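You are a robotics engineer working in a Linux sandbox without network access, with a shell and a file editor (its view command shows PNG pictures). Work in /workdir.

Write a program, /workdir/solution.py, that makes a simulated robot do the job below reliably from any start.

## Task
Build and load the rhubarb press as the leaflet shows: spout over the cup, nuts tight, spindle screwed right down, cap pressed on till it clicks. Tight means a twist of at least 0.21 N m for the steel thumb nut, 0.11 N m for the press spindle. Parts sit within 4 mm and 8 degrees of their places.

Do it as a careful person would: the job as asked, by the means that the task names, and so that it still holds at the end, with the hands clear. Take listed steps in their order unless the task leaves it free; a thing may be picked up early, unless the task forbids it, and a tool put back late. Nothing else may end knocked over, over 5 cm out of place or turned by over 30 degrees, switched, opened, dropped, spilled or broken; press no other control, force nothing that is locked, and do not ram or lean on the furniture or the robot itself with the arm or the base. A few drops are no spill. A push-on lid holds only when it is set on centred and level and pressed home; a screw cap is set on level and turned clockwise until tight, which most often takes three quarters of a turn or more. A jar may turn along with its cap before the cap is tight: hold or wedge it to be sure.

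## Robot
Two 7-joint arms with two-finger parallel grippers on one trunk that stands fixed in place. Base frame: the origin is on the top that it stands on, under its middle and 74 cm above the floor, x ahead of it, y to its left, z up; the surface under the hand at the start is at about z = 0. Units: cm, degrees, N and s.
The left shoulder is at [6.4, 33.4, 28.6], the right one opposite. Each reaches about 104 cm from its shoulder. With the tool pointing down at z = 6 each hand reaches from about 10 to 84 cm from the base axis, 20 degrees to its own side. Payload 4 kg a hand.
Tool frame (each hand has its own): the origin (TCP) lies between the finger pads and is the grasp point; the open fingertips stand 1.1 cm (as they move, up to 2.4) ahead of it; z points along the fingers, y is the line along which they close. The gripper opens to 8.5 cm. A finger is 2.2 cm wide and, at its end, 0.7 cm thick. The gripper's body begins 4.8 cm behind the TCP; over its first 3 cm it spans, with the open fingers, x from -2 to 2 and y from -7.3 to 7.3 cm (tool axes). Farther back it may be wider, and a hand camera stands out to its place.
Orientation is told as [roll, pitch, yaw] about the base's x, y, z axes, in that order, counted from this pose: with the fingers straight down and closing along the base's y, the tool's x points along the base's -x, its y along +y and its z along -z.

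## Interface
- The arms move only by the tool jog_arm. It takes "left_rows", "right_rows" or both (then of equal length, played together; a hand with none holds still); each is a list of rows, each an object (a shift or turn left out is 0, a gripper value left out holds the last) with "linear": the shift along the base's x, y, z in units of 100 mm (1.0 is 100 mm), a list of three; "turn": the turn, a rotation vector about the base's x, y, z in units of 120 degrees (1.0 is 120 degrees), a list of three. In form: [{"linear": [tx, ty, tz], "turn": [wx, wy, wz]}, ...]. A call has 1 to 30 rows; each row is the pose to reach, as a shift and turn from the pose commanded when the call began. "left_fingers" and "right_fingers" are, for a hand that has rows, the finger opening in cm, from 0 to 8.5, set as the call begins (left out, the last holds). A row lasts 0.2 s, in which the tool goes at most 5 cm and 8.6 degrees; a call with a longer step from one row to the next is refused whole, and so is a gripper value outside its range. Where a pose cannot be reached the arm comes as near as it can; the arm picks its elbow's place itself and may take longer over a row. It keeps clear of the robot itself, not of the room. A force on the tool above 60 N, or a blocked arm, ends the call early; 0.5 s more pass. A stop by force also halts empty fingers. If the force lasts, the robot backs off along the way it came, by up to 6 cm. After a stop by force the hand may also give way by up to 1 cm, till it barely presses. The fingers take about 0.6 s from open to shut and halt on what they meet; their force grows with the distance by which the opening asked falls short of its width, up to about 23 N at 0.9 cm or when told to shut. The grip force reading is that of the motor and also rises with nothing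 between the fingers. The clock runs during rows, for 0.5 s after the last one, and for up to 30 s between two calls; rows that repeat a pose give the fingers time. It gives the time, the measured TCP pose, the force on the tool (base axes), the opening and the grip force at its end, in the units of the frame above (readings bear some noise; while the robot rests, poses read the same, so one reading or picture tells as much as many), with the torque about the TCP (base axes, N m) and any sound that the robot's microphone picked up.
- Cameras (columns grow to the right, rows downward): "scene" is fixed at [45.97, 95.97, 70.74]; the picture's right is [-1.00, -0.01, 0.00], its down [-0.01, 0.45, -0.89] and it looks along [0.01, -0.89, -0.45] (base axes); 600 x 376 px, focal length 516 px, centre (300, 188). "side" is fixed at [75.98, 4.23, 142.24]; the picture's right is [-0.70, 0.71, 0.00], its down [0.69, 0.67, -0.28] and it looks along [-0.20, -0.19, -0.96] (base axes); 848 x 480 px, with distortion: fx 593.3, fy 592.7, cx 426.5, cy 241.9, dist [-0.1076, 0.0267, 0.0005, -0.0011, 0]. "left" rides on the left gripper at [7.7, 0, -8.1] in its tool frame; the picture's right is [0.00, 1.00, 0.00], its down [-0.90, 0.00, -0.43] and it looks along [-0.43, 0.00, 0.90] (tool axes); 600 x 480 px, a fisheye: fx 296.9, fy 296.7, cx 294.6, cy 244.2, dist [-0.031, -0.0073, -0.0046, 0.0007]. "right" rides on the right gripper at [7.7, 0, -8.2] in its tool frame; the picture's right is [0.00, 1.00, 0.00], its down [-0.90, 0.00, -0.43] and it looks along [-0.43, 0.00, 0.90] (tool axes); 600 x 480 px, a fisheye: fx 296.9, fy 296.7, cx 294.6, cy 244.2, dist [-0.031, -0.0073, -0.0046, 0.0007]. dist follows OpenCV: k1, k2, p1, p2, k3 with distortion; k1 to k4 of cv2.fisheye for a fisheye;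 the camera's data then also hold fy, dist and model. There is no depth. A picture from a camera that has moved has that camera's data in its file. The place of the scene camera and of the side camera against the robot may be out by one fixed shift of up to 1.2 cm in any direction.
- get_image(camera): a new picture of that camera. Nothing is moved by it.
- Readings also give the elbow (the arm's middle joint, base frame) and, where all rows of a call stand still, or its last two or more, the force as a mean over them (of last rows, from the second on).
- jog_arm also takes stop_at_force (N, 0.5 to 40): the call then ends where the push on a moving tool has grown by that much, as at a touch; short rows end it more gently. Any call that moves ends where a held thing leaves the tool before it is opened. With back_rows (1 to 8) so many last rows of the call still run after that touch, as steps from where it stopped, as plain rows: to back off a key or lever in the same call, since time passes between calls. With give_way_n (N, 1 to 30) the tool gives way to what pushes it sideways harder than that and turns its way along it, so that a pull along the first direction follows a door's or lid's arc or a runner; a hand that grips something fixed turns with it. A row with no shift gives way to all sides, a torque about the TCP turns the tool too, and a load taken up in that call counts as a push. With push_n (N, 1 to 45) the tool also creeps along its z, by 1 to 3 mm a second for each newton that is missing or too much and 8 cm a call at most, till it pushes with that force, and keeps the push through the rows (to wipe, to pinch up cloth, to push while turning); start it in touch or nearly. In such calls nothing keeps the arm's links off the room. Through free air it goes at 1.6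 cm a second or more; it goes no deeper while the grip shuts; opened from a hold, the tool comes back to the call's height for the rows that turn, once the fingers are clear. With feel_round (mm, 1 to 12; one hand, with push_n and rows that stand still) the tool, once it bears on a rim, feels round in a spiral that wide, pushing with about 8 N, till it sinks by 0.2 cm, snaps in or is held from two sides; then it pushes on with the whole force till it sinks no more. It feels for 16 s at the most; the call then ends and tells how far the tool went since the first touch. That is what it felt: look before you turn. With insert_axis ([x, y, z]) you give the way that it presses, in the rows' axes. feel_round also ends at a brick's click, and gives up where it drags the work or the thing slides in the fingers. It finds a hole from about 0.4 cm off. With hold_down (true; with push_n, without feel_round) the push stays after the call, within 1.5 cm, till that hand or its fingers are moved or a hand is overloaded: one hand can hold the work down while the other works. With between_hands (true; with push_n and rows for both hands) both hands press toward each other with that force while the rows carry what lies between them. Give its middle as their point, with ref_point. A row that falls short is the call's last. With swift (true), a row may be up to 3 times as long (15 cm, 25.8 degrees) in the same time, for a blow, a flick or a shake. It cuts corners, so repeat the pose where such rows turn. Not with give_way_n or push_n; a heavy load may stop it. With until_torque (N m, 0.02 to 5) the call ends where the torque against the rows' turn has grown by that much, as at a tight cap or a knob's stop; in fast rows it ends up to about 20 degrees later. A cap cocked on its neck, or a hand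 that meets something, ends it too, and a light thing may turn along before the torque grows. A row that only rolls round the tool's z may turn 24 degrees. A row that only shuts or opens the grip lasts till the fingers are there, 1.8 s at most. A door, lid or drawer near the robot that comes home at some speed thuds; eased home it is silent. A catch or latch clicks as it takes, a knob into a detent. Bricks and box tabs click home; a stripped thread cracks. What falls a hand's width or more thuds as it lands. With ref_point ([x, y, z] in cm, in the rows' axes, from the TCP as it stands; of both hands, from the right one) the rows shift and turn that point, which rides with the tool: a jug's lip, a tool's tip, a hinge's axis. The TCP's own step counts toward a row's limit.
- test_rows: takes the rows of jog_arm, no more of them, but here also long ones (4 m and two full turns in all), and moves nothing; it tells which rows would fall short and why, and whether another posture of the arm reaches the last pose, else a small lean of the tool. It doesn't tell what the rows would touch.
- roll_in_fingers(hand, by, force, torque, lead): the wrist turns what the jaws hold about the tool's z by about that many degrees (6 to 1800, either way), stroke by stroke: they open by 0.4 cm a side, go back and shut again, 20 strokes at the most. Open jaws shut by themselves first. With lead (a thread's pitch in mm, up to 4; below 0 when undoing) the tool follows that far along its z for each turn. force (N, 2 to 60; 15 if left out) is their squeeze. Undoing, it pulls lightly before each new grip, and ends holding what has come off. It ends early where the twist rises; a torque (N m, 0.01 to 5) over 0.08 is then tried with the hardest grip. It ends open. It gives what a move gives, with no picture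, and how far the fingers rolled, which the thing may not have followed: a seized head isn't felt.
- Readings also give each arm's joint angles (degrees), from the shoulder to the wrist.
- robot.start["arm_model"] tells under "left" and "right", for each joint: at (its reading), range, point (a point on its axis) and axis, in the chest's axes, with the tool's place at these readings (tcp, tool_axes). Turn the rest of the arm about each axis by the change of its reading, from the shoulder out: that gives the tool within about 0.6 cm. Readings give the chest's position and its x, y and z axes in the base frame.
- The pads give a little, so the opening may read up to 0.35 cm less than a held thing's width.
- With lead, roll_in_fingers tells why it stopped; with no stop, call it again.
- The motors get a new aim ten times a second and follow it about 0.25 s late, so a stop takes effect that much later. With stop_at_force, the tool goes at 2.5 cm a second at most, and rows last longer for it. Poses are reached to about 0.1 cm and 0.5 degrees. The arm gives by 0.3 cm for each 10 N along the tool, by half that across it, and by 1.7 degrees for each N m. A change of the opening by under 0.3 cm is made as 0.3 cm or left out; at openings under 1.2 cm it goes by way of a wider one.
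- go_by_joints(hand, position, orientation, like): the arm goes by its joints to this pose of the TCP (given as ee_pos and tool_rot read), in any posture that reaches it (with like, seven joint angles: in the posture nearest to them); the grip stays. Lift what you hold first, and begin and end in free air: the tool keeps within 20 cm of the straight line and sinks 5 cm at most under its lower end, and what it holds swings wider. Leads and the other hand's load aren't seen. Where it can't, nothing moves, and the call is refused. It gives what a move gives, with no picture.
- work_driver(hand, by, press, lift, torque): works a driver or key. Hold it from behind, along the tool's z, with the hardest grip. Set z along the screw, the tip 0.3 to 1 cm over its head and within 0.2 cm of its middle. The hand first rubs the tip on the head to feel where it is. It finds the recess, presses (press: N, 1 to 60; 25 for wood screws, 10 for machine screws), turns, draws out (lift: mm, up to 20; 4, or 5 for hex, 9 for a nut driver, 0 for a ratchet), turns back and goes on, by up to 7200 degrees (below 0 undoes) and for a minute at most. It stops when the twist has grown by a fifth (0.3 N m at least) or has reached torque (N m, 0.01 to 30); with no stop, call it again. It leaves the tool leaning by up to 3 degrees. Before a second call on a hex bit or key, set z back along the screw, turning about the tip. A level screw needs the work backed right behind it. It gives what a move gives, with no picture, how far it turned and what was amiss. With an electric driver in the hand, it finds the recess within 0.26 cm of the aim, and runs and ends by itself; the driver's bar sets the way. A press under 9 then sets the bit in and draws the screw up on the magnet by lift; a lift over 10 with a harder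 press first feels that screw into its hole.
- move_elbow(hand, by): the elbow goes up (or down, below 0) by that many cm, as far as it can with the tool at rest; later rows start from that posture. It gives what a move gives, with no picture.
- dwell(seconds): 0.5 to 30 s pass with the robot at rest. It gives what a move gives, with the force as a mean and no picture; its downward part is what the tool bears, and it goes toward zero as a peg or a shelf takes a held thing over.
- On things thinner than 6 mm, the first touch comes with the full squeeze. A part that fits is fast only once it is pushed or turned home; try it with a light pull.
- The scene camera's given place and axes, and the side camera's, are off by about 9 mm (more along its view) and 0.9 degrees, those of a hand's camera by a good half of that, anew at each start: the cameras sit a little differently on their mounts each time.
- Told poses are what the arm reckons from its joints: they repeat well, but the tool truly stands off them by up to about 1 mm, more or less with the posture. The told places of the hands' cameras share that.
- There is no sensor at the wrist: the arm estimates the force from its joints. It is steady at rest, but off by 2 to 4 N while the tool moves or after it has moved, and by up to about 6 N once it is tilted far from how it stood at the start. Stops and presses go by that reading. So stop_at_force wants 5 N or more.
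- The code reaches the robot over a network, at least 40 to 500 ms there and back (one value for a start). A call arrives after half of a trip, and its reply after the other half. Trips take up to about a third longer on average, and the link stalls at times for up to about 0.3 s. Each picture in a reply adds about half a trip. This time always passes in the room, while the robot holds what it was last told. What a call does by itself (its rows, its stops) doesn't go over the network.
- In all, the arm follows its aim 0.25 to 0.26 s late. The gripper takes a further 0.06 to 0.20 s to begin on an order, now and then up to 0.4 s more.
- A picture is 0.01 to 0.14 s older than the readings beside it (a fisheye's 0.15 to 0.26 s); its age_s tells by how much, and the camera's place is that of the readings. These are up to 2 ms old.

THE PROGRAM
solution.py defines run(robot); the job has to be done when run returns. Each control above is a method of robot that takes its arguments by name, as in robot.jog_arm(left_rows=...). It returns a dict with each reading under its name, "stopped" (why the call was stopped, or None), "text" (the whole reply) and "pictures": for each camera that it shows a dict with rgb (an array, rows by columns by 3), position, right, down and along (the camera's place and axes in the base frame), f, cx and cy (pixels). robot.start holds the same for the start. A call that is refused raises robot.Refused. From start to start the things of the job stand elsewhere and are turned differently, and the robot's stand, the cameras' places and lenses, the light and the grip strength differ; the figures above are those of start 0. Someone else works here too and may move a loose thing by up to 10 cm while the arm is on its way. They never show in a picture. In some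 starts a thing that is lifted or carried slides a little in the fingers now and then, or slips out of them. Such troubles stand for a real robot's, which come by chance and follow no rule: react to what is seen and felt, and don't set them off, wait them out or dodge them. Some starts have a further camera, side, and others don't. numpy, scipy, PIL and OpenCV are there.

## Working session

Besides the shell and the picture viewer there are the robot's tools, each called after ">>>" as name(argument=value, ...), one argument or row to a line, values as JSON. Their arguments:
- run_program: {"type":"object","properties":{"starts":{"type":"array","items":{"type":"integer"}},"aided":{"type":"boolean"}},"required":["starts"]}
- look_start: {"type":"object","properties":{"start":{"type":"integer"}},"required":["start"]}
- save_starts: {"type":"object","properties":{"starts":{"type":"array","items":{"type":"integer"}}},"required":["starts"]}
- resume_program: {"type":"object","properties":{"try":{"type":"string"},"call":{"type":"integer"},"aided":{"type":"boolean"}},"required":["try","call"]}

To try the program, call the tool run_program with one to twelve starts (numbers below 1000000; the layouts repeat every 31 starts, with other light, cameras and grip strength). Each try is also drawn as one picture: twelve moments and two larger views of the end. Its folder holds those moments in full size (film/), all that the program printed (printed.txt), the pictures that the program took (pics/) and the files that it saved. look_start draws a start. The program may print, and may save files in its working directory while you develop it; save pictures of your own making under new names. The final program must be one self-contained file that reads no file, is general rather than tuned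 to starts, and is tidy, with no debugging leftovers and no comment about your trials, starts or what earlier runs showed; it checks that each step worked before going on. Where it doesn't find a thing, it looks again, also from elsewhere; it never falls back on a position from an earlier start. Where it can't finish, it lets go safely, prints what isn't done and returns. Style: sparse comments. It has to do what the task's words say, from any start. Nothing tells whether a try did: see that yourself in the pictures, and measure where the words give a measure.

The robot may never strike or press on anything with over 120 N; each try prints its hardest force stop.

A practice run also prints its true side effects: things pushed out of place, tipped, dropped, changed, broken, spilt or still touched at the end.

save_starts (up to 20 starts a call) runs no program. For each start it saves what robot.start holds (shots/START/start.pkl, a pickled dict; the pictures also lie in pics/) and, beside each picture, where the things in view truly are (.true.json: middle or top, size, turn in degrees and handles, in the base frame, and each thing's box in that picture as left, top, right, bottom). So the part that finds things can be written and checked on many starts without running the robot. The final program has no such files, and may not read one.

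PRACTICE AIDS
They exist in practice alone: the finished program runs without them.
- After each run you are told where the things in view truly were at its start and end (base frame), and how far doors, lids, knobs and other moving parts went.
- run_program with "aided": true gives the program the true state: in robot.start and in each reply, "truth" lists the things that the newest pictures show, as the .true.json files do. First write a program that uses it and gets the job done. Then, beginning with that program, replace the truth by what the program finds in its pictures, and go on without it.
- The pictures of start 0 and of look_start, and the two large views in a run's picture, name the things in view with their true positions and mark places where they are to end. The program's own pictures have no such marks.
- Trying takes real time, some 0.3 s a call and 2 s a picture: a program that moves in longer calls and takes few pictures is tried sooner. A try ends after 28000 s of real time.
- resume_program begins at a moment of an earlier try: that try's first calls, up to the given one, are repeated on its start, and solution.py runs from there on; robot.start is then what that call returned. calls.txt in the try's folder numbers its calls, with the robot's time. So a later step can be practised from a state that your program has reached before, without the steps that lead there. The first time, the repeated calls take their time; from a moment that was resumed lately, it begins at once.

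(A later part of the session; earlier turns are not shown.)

View /workdir/pics/m1.png

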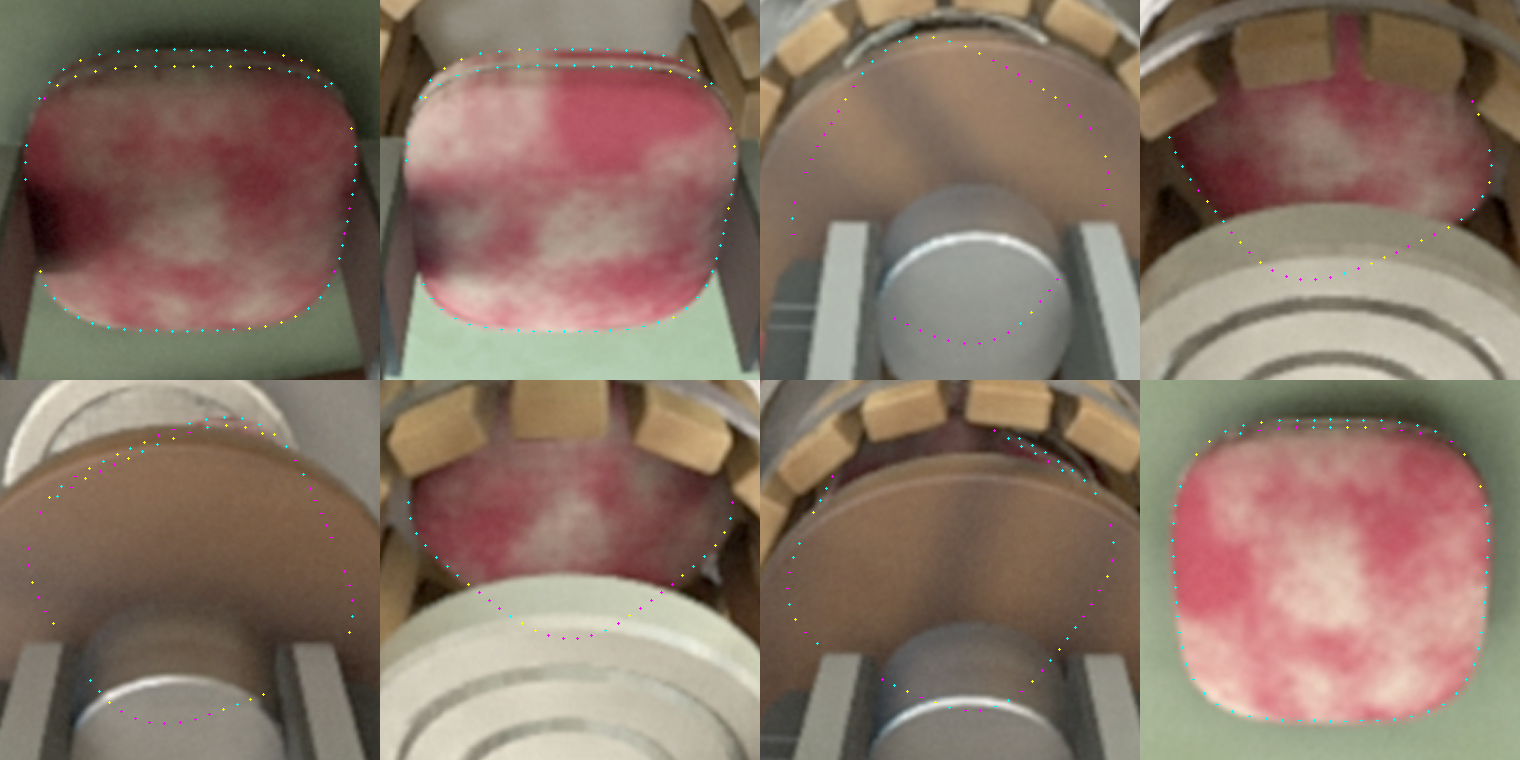

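```bash
cd /workdir; ls; ls src dev; wc -l src/*.py; cat src/a_geom.py src/b_arm.py src/c_view.py src/d_shapes.py
```

```text
__pycache__
dev
pics
runs
shots
solution.py
src
start0
dev:
base0.py
build.sh
ct.npy
ex1.py
ex_base.py
ex_survey.py
held.py
lib.py
log.sh
m.py
meas.py
mont.py
mount0.npy
mount1.npy
pk.py
replay.py
sub.py
t1.py
z_dev.py

src:
a_geom.py
b_arm.py
c_view.py
d_shapes.py
e_fit.py
f_find.py
g_world.py
h_hand.py
i_plan.py
j_eye.py
k_move.py
l_job.py
  101 src/a_geom.py
   83 src/b_arm.py
   85 src/c_view.py
  230 src/d_shapes.py
   75 src/e_fit.py
  219 src/f_find.py
  145 src/g_world.py
  162 src/h_hand.py
   73 src/i_plan.py
  142 src/j_eye.py
  235 src/k_move.py
  130 src/l_job.py
 1680 total
"""Builds and loads the rhubarb press, in the leaflet's order. Lengths are in cm."""
import copy
import functools
import itertools
import math
import re

import cv2
import numpy as np
from scipy import ndimage
from scipy.spatial.transform import Rotation

# ---------------------------------------------------------------- frames

DOWN = np.diag([-1.0, 1.0, -1.0])
UP = np.array([0.0, 0.0, 1.0])


def unit(v):
    v = np.asarray(v, float)
    return v / np.maximum(np.linalg.norm(v, axis=-1, keepdims=True), 1e-12)


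def wrap(angle, period=360.0):
    return (angle + period / 2) % period - period / 2


def heading(v):
    return math.degrees(math.atan2(v[1], v[0]))


def rot(axis, degrees):
    return Rotation.from_rotvec(np.eye(3)["xyz".index(axis)] * degrees, degrees=True).as_matrix()


def frame(place=(0, 0, 0), axes=np.eye(3)):
    T = np.eye(4)
    T[:3, :3], T[:3, 3] = axes, place
    return T


def flat(x, y, z=0.0, yaw=0.0):
    return frame((x, y, z), rot("z", yaw))


def twist(v):
    """Frame from a shift and a rotation vector in radians."""
    return frame(v[:3], Rotation.from_rotvec(v[3:6]).as_matrix())


def inv(T):
    return frame(-T[:3, :3].T @ T[:3, 3], T[:3, :3].T)


def apply(T, points):
    return np.asarray(points, float) @ T[:3, :3].T + T[:3, 3]


def shifted(T, by):
    return frame(T[:3, 3] + by, T[:3, :3])


def raised(T, dz):
    return shifted(T, UP * dz)


def yaw_of(T):
    return heading(T[:3, 0])


def lean_of(T):
    return math.degrees(math.acos(np.clip(T[2, 2], -1, 1)))


def turn_between(A, B):
    return Rotation.from_matrix(B[:3, :3] @ A[:3, :3].T).as_rotvec(degrees=True)


def apart(A, B):
    return float(np.linalg.norm(A[:2, 3] - B[:2, 3]))


def distances(points, others):
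    return np.linalg.norm(np.asarray(points)[:, None, :2] - np.asarray(others)[None, :, :2], axis=2)


def between(A, B, t):
    R = Rotation.from_rotvec(turn_between(A, B) * t, degrees=True).as_matrix()
    return frame(A[:3, 3] + t * (B[:3, 3] - A[:3, 3]), R @ A[:3, :3])


def tool_frame(place, yaw, pitch=0.0):
    """Tool pose whose camera looks toward yaw; a pitch below 0 swings the fingers that way too."""
    return frame(place, rot("z", yaw) @ rot("y", pitch) @ DOWN)


def reading_frame(reply, side):
    R = Rotation.from_euler("xyz", reply[side + "_tool_rot"], degrees=True).as_matrix()
    return frame(reply[side + "_ee_pos"], R @ DOWN)


# ---------------------------------------------------------------- arm model

class Arm:
    """Kinematics of one arm, for many postures at a time."""

    def __init__(self, start, side):
        model = start["arm_model"][side]
        chest = frame(start["chest position"], np.array(start["chest axes"]).T)
        self.at = np.array(model["at"])
        self.low, self.high = np.array(model["range"]).T
        self.low[1] = -20  # the elbow keeps off the walls behind the shoulders
        self.points = apply(chest, model["point"])
        self.axes = unit(np.array(model["axis"]) @ chest[:3, :3].T)
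        self.tool = chest @ frame(model["tcp"], Rotation.from_matrix(np.array(model["tool_axes"]).T).as_matrix())
        self.cross = np.array([np.cross(np.eye(3), a) for a in self.axes])
        tool, points, axes = (v[0] for v in self.chain(np.zeros((1, 7))))
        self.sign = np.sign([axes[i, 1 if i % 2 else 2] for i in range(7)])
        self.straight = tool[:3, :3]
        self.shoulder = np.array([*points[0, :2], points[1, 2]])
        self.upper, self.fore = points[3, 2] - points[1, 2], points[5, 2] - points[3, 2]
        self.wrist = tool[2, 3] - points[5, 2]

    def chain(self, q):
        """Tool frames, and the points and axes of the joints."""
        a = np.radians(np.atleast_2d(q) - self.at)
        n = len(a)
        R, t = np.tile(np.eye(3), (n, 1, 1)), np.zeros((n, 3))
        points, axes = np.empty((n, 7, 3)), np.empty((n, 7, 3))
        for i, K in enumerate(self.cross):
            points[:, i], axes[:, i] = R @ self.points[i] + t, R @ self.axes[i]
            R = R @ (np.eye(3) + np.sin(a[:, i, None, None]) * K + (1 - np.cos(a[:, i, None, None])) * (K @ K))
            t = points[:, i] - R @ self.points[i]
        T = np.tile(np.eye(4), (n, 1, 1))
        T[:, :3, :3], T[:, :3, 3] = R, t
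        return T @ self.tool, points, axes

    def refine(self, q, goals, free=np.ones(7), rounds=8):
        """Postures near q that reach the goals, and which of them do."""
        q = np.array(q, float)
        for _ in range(rounds + 1):
            T, points, axes = self.chain(q)
            turn = Rotation.from_matrix(goals[:, :3, :3] @ T[:, :3, :3].transpose(0, 2, 1)).as_rotvec()
            error = np.hstack([goals[:, :3, 3] - T[:, :3, 3], 30 * turn])
            miss = np.linalg.norm(error, axis=1)
            if miss.max() < 0.02:
                break
            J = np.concatenate([np.cross(axes, T[:, None, :3, 3] - points), 30 * axes], 2) * free[:, None]
            step = J @ np.linalg.solve(J.transpose(0, 2, 1) @ J + 0.3 * np.eye(6), error[..., None])
            q += np.clip(np.degrees(step[..., 0]), -20, 20)
        return q, miss < 0.1

    def solve(self, goals, swivel=0.0, flip=False):
        """Elbow-up postures with the third joint at swivel, and how far they keep from their limits."""
        goals = np.asarray(goals).reshape(-1, 4, 4)
        w = goals[:, :3, 3] - self.wrist * goals[:, :3, 2] - self.shoulder
        bend = np.arccos(np.clip(((w ** 2).sum(1) - self.upper ** 2 - self.fore ** 2) / (2 * self.upper * self.fore), -1, 1))
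        s = math.radians(swivel)
        a, b, c = self.fore * np.sin(bend) * math.cos(s), self.fore * np.sin(bend) * math.sin(s), self.upper + self.fore * np.cos(bend)
        lift = np.arccos(np.clip(w[:, 2] / np.hypot(a, c), -1, 1)) - np.arctan2(a, c)
        swing = np.arctan2(w[:, 1], w[:, 0]) - np.arctan2(b, a * np.cos(lift) + c * np.sin(lift))
        forearm = Rotation.from_euler("ZYZ", np.c_[swing, lift, np.full(len(w), s)]) * Rotation.from_euler("Y", bend[:, None])
        M = forearm.as_matrix().transpose(0, 2, 1) @ goals[:, :3, :3] @ self.straight.T
        roll = np.arctan2(M[:, 1, 2], M[:, 0, 2])
        roll = np.where((np.abs(roll) > math.pi / 2) != flip, roll - np.copysign(math.pi, roll), roll)
        M = Rotation.from_euler("Z", -roll[:, None]).as_matrix() @ M
        q = np.degrees(np.c_[swing, lift, np.full(len(w), s), bend, roll,
                             np.arctan2(M[:, 0, 2], M[:, 2, 2]), np.arctan2(M[:, 1, 0], M[:, 1, 1])]) * self.sign
        q, ok = self.refine(q, goals, np.array([1, 1, 0, 1, 1, 1, 1.0]))
        q = wrap(q)
        return q, np.where(ok, self.slack(q), -1.0)

    def cramped(self, q, roll):
        """By how much the wrist lacks the room to roll so far either way."""
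        return np.maximum(roll - np.minimum(q[..., 6] - self.low[6], self.high[6] - q[..., 6]), 0)

    def slack(self, q):
        """Least room to a joint limit, as a share of the room wanted."""
        wanted = np.array([10, 8, 10, 2.5, 10, 4, 12.0])
        room = np.minimum(q - self.low, self.high - q)
        room[..., 3] = np.minimum(self.high[3] - q[..., 3], (q[..., 3] - 12) / 4)
        return (room / wanted).min(-1)


# ---------------------------------------------------------------- pictures

TONES = {
    "bench": ((-0.1, 0.04), (-0.12, 0.07), (-9, 9)),
    "thing": ((0.11, 9), (-9, 9), (-9, 9)),
    "red": ((0.8, 9), (-0.1, 0.45), (-9, -0.2)),
    "pink": ((0.4, 1.1), (0.15, 0.5), (-0.6, 0.6)),
    "brass": ((0.2, 0.7), (-9, -0.35), (-1.2, 9)),
    "grey": ((0.11, 0.26), (0.09, 0.4), (-0.6, 9)),
    "pale": ((0.11, 0.26), (0.09, 0.3), (0.15, 9)),
    "black": ((0.11, 0.3), (0.09, 0.4), (-9, -0.55)),
    "walnut": ((0.28, 0.65), (-0.15, 0.2), (-1.6, -0.3)),
    "pine": ((0.22, 0.5), (-0.35, 0.05), (-0.4, 0.7)),
}


def likeness(tones, name):
    low, high = np.float32(TONES[name]).T
    off = np.maximum(np.maximum(low - tones, tones - high), 0) / np.float32([0.06 + 0.25 * max(low[0], 0), 0.1, 0.4])
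    return np.maximum(1 - off @ np.ones(3, np.float32), 0)


class View:
    """One picture with its camera; tool and gap are those of the hand that carries it."""

    def __init__(self, picture, mount=np.eye(4), tool=None, gap=None):
        self.rgb = np.ascontiguousarray(picture["rgb"][..., :3], np.float32)
        axes = Rotation.from_matrix(np.c_[picture["right"], picture["down"], picture["along"]]).as_matrix()
        self.told = frame(picture["position"], axes)
        self.pose = self.told @ mount
        self.f = np.array([picture["f"], picture.get("fy", picture["f"])])
        self.centre = np.array([picture["cx"], picture["cy"]]) - 0.5
        self.dist = np.array(picture.get("dist", np.zeros(5)))
        self.fisheye = picture.get("model") == "fisheye"
        self.tool, self.gap = tool, gap
        self.size = np.array(self.rgb.shape[1::-1])
        self.level = float(np.median(np.linalg.norm(self.rgb[60:-120:8, 120:-120:8], axis=2)))
        self.light = (self.rgb / self.level) ** 2

    def lens(self, c):
        """Pixels of points given in the camera's frame; far outside the picture where not seen."""
        r, k = np.hypot(c[..., 0], c[..., 1]) + 1e-9, self.dist
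        angle = np.arctan2(r, c[..., 2])
        if self.fisheye:
            s = angle ** 2
            xy = c[..., :2] * (angle * (1 + s * (k[0] + s * (k[1] + s * (k[2] + s * k[3])))) / r)[..., None]
        else:
            xy = c[..., :2] / np.maximum(c[..., 2:], 1e-6)
            s = (xy ** 2).sum(-1, keepdims=True)
            xy = xy * (1 + s * (k[0] + s * k[1]))
        return np.where((angle < (1.05 if self.fisheye else 0.85))[..., None], xy * self.f + self.centre, -1e4)

    def project(self, points):
        return self.lens(apply(inv(self.pose), points))

    def inside(self, pixels, border=2):
        within = (pixels >= border) & (pixels <= self.size - 1 - border)
        return within[..., 0] & within[..., 1]

    @staticmethod
    def sample(pixels, image):
        pixels = np.asarray(pixels, np.float32)
        grid = pixels.reshape(len(pixels), -1, 2)
        values = cv2.remap(image, grid, None, cv2.INTER_LINEAR, borderMode=cv2.BORDER_REPLICATE)
        return values.reshape(pixels.shape[:-1] + image.shape[2:])

    def soft(self):
        return cv2.GaussianBlur(self.rgb, (0, 0), np.clip(30 / self.pose[2, 3], 0.7, 2))

    def tones(self):
        """Log of red over green, of blue over green and of brightness, each against the bench."""
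        log = np.log(self.soft + 3)
        tones = np.dstack([log[..., 0] - log[..., 1], log[..., 2] - log[..., 1], log[..., 1]])
        green = tones[(tones[..., 0] < -0.04) & (tones[..., 1] < -0.04) & (tones[..., 2] > 3.3)][::7, :2]
        bench = np.median(green, 0) if len(green) else np.array([-0.2, -0.3])
        for reach in (0.12, 0.08, 0.06):
            near = np.linalg.norm(green - bench, axis=1) < reach
            bench = green[near].mean(0) if near.any() else bench
        tones[..., :2] -= bench
        bare = (np.linalg.norm(tones[..., :2], axis=2) < 0.06).astype(np.float32)
        light = [sum(w * cv2.blur(v, (n, n)) for w, n in ((1, 81), (0.02, 601))) for v in (bare * tones[..., 2], bare)]
        tones[..., 2] -= light[0] / (light[1] + 1e-9)
        return tones
# ---------------------------------------------------------------- shapes

class Solid:
    """A box, or a tube along its own z where a bore is given."""

    def __init__(self, pose, half, bore=None):
        self.pose, self.back, self.half, self.bore = pose, inv(pose), np.array(half, float), bore

    def distance(self, points):
        x, y, z = self.back[:3, :3] @ points.T + self.back[:3, 3:]
        if self.bore is None:
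            d = [np.abs(x) - self.half[0], np.abs(y) - self.half[1], np.abs(z) - self.half[2]]
        else:
            r = np.hypot(x, y)
            d = [np.maximum(r - self.half[0], self.bore - r) if self.bore else r - self.half[0], np.abs(z) - self.half[2]]
        return np.sqrt((np.maximum(d, 0) ** 2).sum(0)) + np.minimum(np.max(d, 0), 0)

    def hides(self, eye, points, grow):
        p = self.back[:3, :3] @ points.T + self.back[:3, 3:]
        d = apply(self.back, eye)[:, None] - p
        d[d == 0] = 1e-9
        half = self.half[:, None] + grow
        a, b = (-half - p) / d, (half - p) / d
        near, far = np.maximum(np.minimum(a, b).max(0), 0), np.minimum(np.maximum(a, b).min(0), 1)
        crossed = near < far
        if self.bore is not None and crossed.any():
            p, d, near, far = p[:2, crossed], d[:2, crossed], near[crossed], far[crossed]
            closest = np.clip(-(p * d).sum(0) / (d * d).sum(0), near, far)
            r = [np.hypot(*(p + t * d)) for t in (closest, near, far)]
            crossed[crossed] = (r[0] < half[0]) & (np.maximum(r[1], r[2]) > self.bore - grow)
        return crossed

    def cloud(self):
        p = np.array(list(itertools.product(*(np.linspace(-h, h, 2 + int(1.6 * h)) for h in self.half))))
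        if self.bore is not None:
            r = np.hypot(p[:, 0], p[:, 1]) + 1e-9
            p[:, :2] *= (np.clip(r, self.bore, self.half[0]) / r)[:, None]
        return apply(self.pose, p)


def tube(r, z0, z1, bore=0.0, x=0.0, y=0.0):
    return Solid(flat(x, y, (z0 + z1) / 2), (r, r, (z1 - z0) / 2), bore)


def box(hx, hy, z0, z1, x=0.0, y=0.0, yaw=0.0):
    return Solid(flat(x, y, (z0 + z1) / 2, yaw), (hx, hy, (z1 - z0) / 2))


def circle(r, z, x=0.0, y=0.0, span=(0, 360)):
    """Edge samples: rows of a point and the edge's direction there."""
    n = max(4, int((span[1] - span[0]) / 360 * min(16 + 16 * r, 72)))
    a = np.radians(span[0] + (np.arange(n) + 0.5) / n * (span[1] - span[0]))
    return np.c_[x + r * np.cos(a), y + r * np.sin(a), np.full(n, z), -np.sin(a), np.cos(a), np.zeros(n)]


def segment(a, b, spacing=0.4):
    a, b = np.array(a, float), np.array(b, float)
    n = max(3, int(np.linalg.norm(b - a) / spacing))
    return np.c_[a + (np.arange(n)[:, None] + 1) / (n + 1) * (b - a), np.tile(unit(b - a), (n, 1))]


def rectangle(hx, hy, z, trim=0.0, spacing=0.4):
    return np.vstack([segment((trim - hx, s * hy, z), (hx - trim, s * hy, z), spacing) for s in (1, -1)]
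                     + [segment((s * hx, trim - hy, z), (s * hx, hy - trim, z), spacing / 2) for s in (1, -1)])


def outline(points, closed=True):
    points = np.array(points, float)
    return np.c_[points, unit(np.roll(points, -1, 0) - np.roll(points, 1, 0))][slice(None) if closed else slice(1, -1)]


class Shape:
    """Solids for clearance and hiding; edges, rods (x, y, r, z0, z1) and fine edges for fitting to pictures."""

    def __init__(self, solids, edges=(), rods=(), fine=()):
        self.solids, self.rods, self.fine = solids, rods, fine
        self.edges = np.vstack([np.zeros((0, 6)), *edges])
        self.cloud = np.vstack([s.cloud() for s in solids])
        low, high = self.cloud.min(0), self.cloud.max(0)
        self.middle, self.reach = (low + high) / 2, np.linalg.norm(high - low) / 2
        self.bounds = Solid(frame(self.middle), (high - low) / 2)

    def edges_from(self, eye):
        lines = [self.edges, *(self.fine if np.linalg.norm(eye) < 22 else ())]
        for x, y, r, z0, z1 in self.rods:
            toward = math.atan2(eye[1] - y, eye[0] - x)
            spread = math.acos(min(1.0, r / max(math.hypot(eye[0] - x, eye[1] - y), 1e-6)))
            for a in (toward - spread, toward + spread):
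                at = (x + r * math.cos(a), y + r * math.sin(a))
                lines.append(segment((*at, z0), (*at, z1), min(0.4, (z1 - z0) / 8)))
        return np.vstack(lines)

    def hides(self, eye, points, grow=-0.04):
        hidden = self.bounds.hides(eye, points, grow + 0.1)
        if hidden.any():
            near = points[hidden]
            hidden[hidden] = np.any([s.hides(eye, near, grow) for s in self.solids], 0)
        return hidden

    def distance(self, points):
        return np.min([s.distance(points) for s in self.solids], 0)


POST_X, CUP_Y = 8.3, -9.45
PLATE_Z, BED_Z, FLOOR_Z, RIM_Z, SHOULDER_Z, BEAM_Z, STUD_Z = 0.9, 5.6, 6.0, 11.8, 15.85, 17.65, 18.4
LEAFLET_LEAN = frame(axes=rot("x", 63.0))


def base_shape():
    solids = [box(10, 5.25, 0, PLATE_Z, y=0.75), box(3.6, 4.25, 0, PLATE_Z, y=-8.75), tube(4.0, PLATE_Z, 4.6),
              tube(5.8, 4.6, BED_Z), box(9.9, 1.5, 3.8, BED_Z), tube(3.2, PLATE_Z, 1.4, 2.9, y=CUP_Y)]
    solids += [box(0.4, 0.6, 4.6, 6.5, 6.05 * math.cos(a), 6.05 * math.sin(a), math.degrees(a))
               for a in np.radians([45, 135, 225, 315])]
    edges = [segment((-3, -12.95, PLATE_Z), (3, -12.95, PLATE_Z)), circle(5.8, BED_Z, span=(55, 125)),
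             circle(5.8, BED_Z, span=(235, 305))]
    rods = []
    for s in (1, -1):
        solids += [box(5.3, 2.5, 0, PLATE_Z, s * 4.8, -7.25, s * 53), tube(0.8, BED_Z, SHOULDER_Z, x=s * POST_X),
                   tube(0.4, SHOULDER_Z, STUD_Z, x=s * POST_X)]
        edges += [segment((s * 9.96, 5, PLATE_Z), (s * 9.96, -4, PLATE_Z)), segment((s * 2, 5.98, PLATE_Z), (s * 9, 5.98, PLATE_Z)),
                  segment((s * 9.96, -4.52, PLATE_Z), (s * 3.63, -12.93, PLATE_Z)),
                  circle(0.8, SHOULDER_Z, s * POST_X)[::2], circle(0.39, STUD_Z, s * POST_X)[::2]]
        edges += [segment((s * 6, t * 1.5, BED_Z), (s * 9.6, t * 1.5, BED_Z), 0.6) for t in (1, -1)]
        rods += [(s * POST_X, 0, 0.8, 9.0, 15.5), (s * POST_X, 0, 0.39, 16.4, 18.3)]
    return Shape(solids, edges, rods)


class Pillow(Shape):
    """A bag: a rounded square with a seam, whose outline depends on where it is seen from."""

    def __init__(self, half=2.7, power=3.6, bend=0.6):
        a = np.radians(np.arange(0, 360, 6))
        r = half / (np.abs(np.cos(a)) ** power + np.abs(np.sin(a)) ** power) ** (1 / power)
        self.seam, self.bend = outline(np.c_[r * np.cos(a), r * np.sin(a), np.full(len(a), 0.9)]), bend
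        super().__init__([tube(2.62, 0.6, 1.2), box(2.1, 2.1, 0.6, 1.2), tube(2.0, 0, 1.8)])

    def edges_from(self, eye):
        out = np.cross(self.seam[:, 3:], UP)
        core = self.seam[:, :3] - self.bend * out
        facing = ((eye - core) * out).sum(1)
        core[:, 2] = np.where(facing > self.bend, self.bend, 1.8 - self.bend)
        above = eye[2] - core[:, 2]
        a = np.arctan2(above, facing) - np.arccos(self.bend / np.hypot(above, facing))
        rim = np.c_[core + self.bend * (np.cos(a)[:, None] * out + np.sin(a)[:, None] * UP), self.seam[:, 3:]]
        return np.vstack([rim, self.seam[facing > 0.25 * above]])


def basket_shape():
    edges = []
    for a in np.arange(16) * 22.5:
        top = np.vstack([segment((r, -0.62, 5.8), (r, 0.62, 5.8)) for r in (3.7, 4.27)]
                        + [segment((3.7, y, 5.8), (4.27, y, 5.8))[1:2] for y in (-0.62, 0.62)])
        edges.append((top.reshape(-1, 3) @ rot("z", a).T).reshape(-1, 6))
    return Shape([tube(4.25, 0, 5.8, 3.72), tube(4.4, 0.5, 5.2, 4.0)], edges)


def leaflet_shape():
    board = rectangle(21, 14.85, 0, spacing=2.0) + [0, 14.85, 0, 0, 0, 0]
    return Shape([Solid(LEAFLET_LEAN @ flat(0, 14.85, -0.2), (21, 14.85, 0.2)), box(21, 6, 0, 12, y=13.3)],
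                 [(board.reshape(-1, 3) @ LEAFLET_LEAN[:3, :3].T).reshape(-1, 6)])


SHAPES = {
    "base": base_shape(),
    "cup": Shape([tube(2.68, 0.1, 3.6, 2.4), tube(2.6, 0, 0.4)], [circle(2.7, 3.6), circle(2.39, 3.6)],
                 [(0, 0, 2.7, 0.5, 3.3)], [circle(2.66, 0.1)]),
    "strainer": Shape([tube(2.85, 1.85, 2.65, 2.55), tube(2.1, 0, 1.85)],
                      [circle(2.86, 2.65), circle(2.54, 2.65), circle(2.0, 1.82)], fine=[circle(2.86, 1.87)]),
    "pan": Shape([tube(5.5, 0, 2.2, 5.25), tube(5.5, 0, 0.25), box(0.95, 1.4, 0, 1.4, y=-6.8)],
                 [circle(5.5, 2.2, span=(-78, 258)), circle(5.2, 2.2, span=(-78, 258)),
                  *(segment((x, -5.5, 2.2), (x, -8.2, 1.1), 0.25) for x in (-0.95, 0.95))], fine=[circle(5.5, 0.03)]),
    "basket": basket_shape(),
    "bag": Pillow(),
    "disc": Shape([tube(2.88, 0, 0.8), tube(2.75, 0, 0.9)], [circle(2.86, 0.86)],
                  fine=[circle(2.88, 0.05), *(circle(r + side, 0.9) for r in (0.59, 1.39, 2.22) for side in (-0.11, 0.11))]),
    "plate": Shape([tube(3.55, 0, 1.0), tube(1.4, 1.0, 2.8)], [circle(3.55, 1.0), circle(1.39, 2.8)],
                   [(0, 0, 1.4, 1.2, 2.7)], [circle(3.55, 0.03)]),
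    "beam": Shape([box(9.9, 1.7, 0, 1.8)], [rectangle(9.9, 1.7, 1.8, spacing=0.7)],
                  fine=[circle(0.65, 1.8), circle(0.51, 1.8, POST_X), circle(0.51, 1.8, -POST_X)]),
    "nut": Shape([tube(1.45, 0.5, 1.55), tube(0.87, 0, 1.6)], [circle(1.47, 1.54), circle(0.42, 1.6)], fine=[circle(1.47, 0.54)]),
    "spindle": Shape([tube(0.6, 0, 4.1), tube(1.5, 4.1, 5.5), box(0.48, 0.48, 5.5, 6.8), tube(0.3, 6.8, 7.7)],
                     [circle(1.49, 4.15), circle(1.49, 5.45), circle(0.5, 0.05)],
                     [(0, 0, 0.57, 0.2, 4.0), (0, 0, 1.5, 4.1, 5.5), (0, 0, 0.3, 6.8, 7.6)]),
    "square": Shape([tube(1.5, 4.1, 5.5), box(0.48, 0.48, 5.5, 6.8), tube(0.3, 6.8, 7.7)],
                    [rectangle(0.48, 0.48, 6.8, spacing=0.1), rectangle(0.48, 0.48, 5.5, spacing=0.1),
                     *(segment((x, y, 5.5), (x, y, 6.8), 0.15) for x in (-0.48, 0.48) for y in (-0.48, 0.48))]),
    "handle": Shape([box(5.2, 1.08, 0, 1.3)], [rectangle(5.2, 1.09, 1.3, 0.45, 0.55), rectangle(0.52, 0.52, 1.3, spacing=0.2)]),
    "cap": Shape([tube(1.08, 0, 1.4)], [circle(1.09, 1.4), circle(1.09, 0.05)], [(0, 0, 1.1, 0.1, 1.3)]),
    "holder": Shape([box(2.2, 2.2, 0, 4.5)], [rectangle(2.2, 2.2, 4.5, spacing=0.3), circle(0.68, 4.5)]),
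    "leaflet": leaflet_shape(),
}


def tip_lead(gap):
    """How far the fingertips stand ahead of the TCP."""
    return 2.4 - 5.715 + math.sqrt(5.715 ** 2 - (gap / 2 - 0.6) ** 2)


@functools.lru_cache(maxsize=64)
def finger_shape(gap):
    tip, y = tip_lead(gap), gap / 2
    solids, edges = [box(2, 7.5, -9, -5.2)], []
    for s in (1, -1):
        link = frame((0, s * (y + 0.67), tip - 4.4), rot("x", -s * math.degrees(math.asin((y - 0.6) / 5.715))))
        solids += [Solid(link @ flat(0, 0, -2.5), (1.9, 0.65, 2.7)), box(1.3, 2.5, -8, tip - 3.95, y=s * (y + 2.5))]
        solids += [box(1.1, 0.31, tip - 3.8, tip - 0.3, y=s * (y + 0.31)), box(0.75, 0.31, tip - 3.8, tip, y=s * (y + 0.31)),
                   box(0.75, 0.32, tip - 3.8, tip - 0.65, y=s * (y + 0.93))]
        edges += [segment((1.1, s * (y + dy), tip - 3.7), (1.1, s * (y + dy), tip - 0.5), 0.25) for dy in (0.07, 0.58)]
        edges += [segment((1.1, s * (y + 0.12), tip - 3.8), (1.1, s * (y + 0.53), tip - 3.8), 0.08),
                  segment((-0.7, s * y, tip), (0.7, s * y, tip), 0.15)]
    return Shape(solids, edges)


def hand_balls(gap):
    """Gripper and hand camera as rows of x, y, z and radius, in the tool frame."""
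    tip, y = tip_lead(gap), gap / 2
    balls = [(0, 0, -6.6, 1.9), (0, 0, -11, 3.9), (8.1, 0, -8.9, 2.2), (5.3, 0, -10.8, 1.2)]
    balls += [(0, 0, -z, 4.8) for z in (15, 19, 23, 27)]
    for s in (1, -1):
        balls += [(x, s * (y + 0.33), tip - dz, 0.33) for x in (-0.75, 0, 0.75) for dz in (0.36, 1.1, 2.0, 3.0)]
        balls += [(x, s * (y + 0.9), tip - dz, 0.38) for x in (-0.4, 0.4) for dz in (1.05, 2.0, 3.0)]
        elbow, hip = np.array([y + 2.35, tip - 5.0]), np.array([6.15 + 0.06 * gap, -6.5 - 0.27 * gap])
        balls += [(x, s * (y + 0.8), tip - 4.3, 0.75) for x in (-1.2, 0, 1.2)]
        for t in np.linspace(0, 1, 4):
            link = elbow + t * (hip - elbow)
            balls += [(x, s * link[0], link[1], 0.85) for x in (-0.8, 0.8)]
        balls += [(0, s * 2.4, -7.5, 2.1), (-4.2, s * 1.1, -8.5, 1.6), (6.0, s * 2.8, -15.2, 2.3)]
    return np.array(balls)
```

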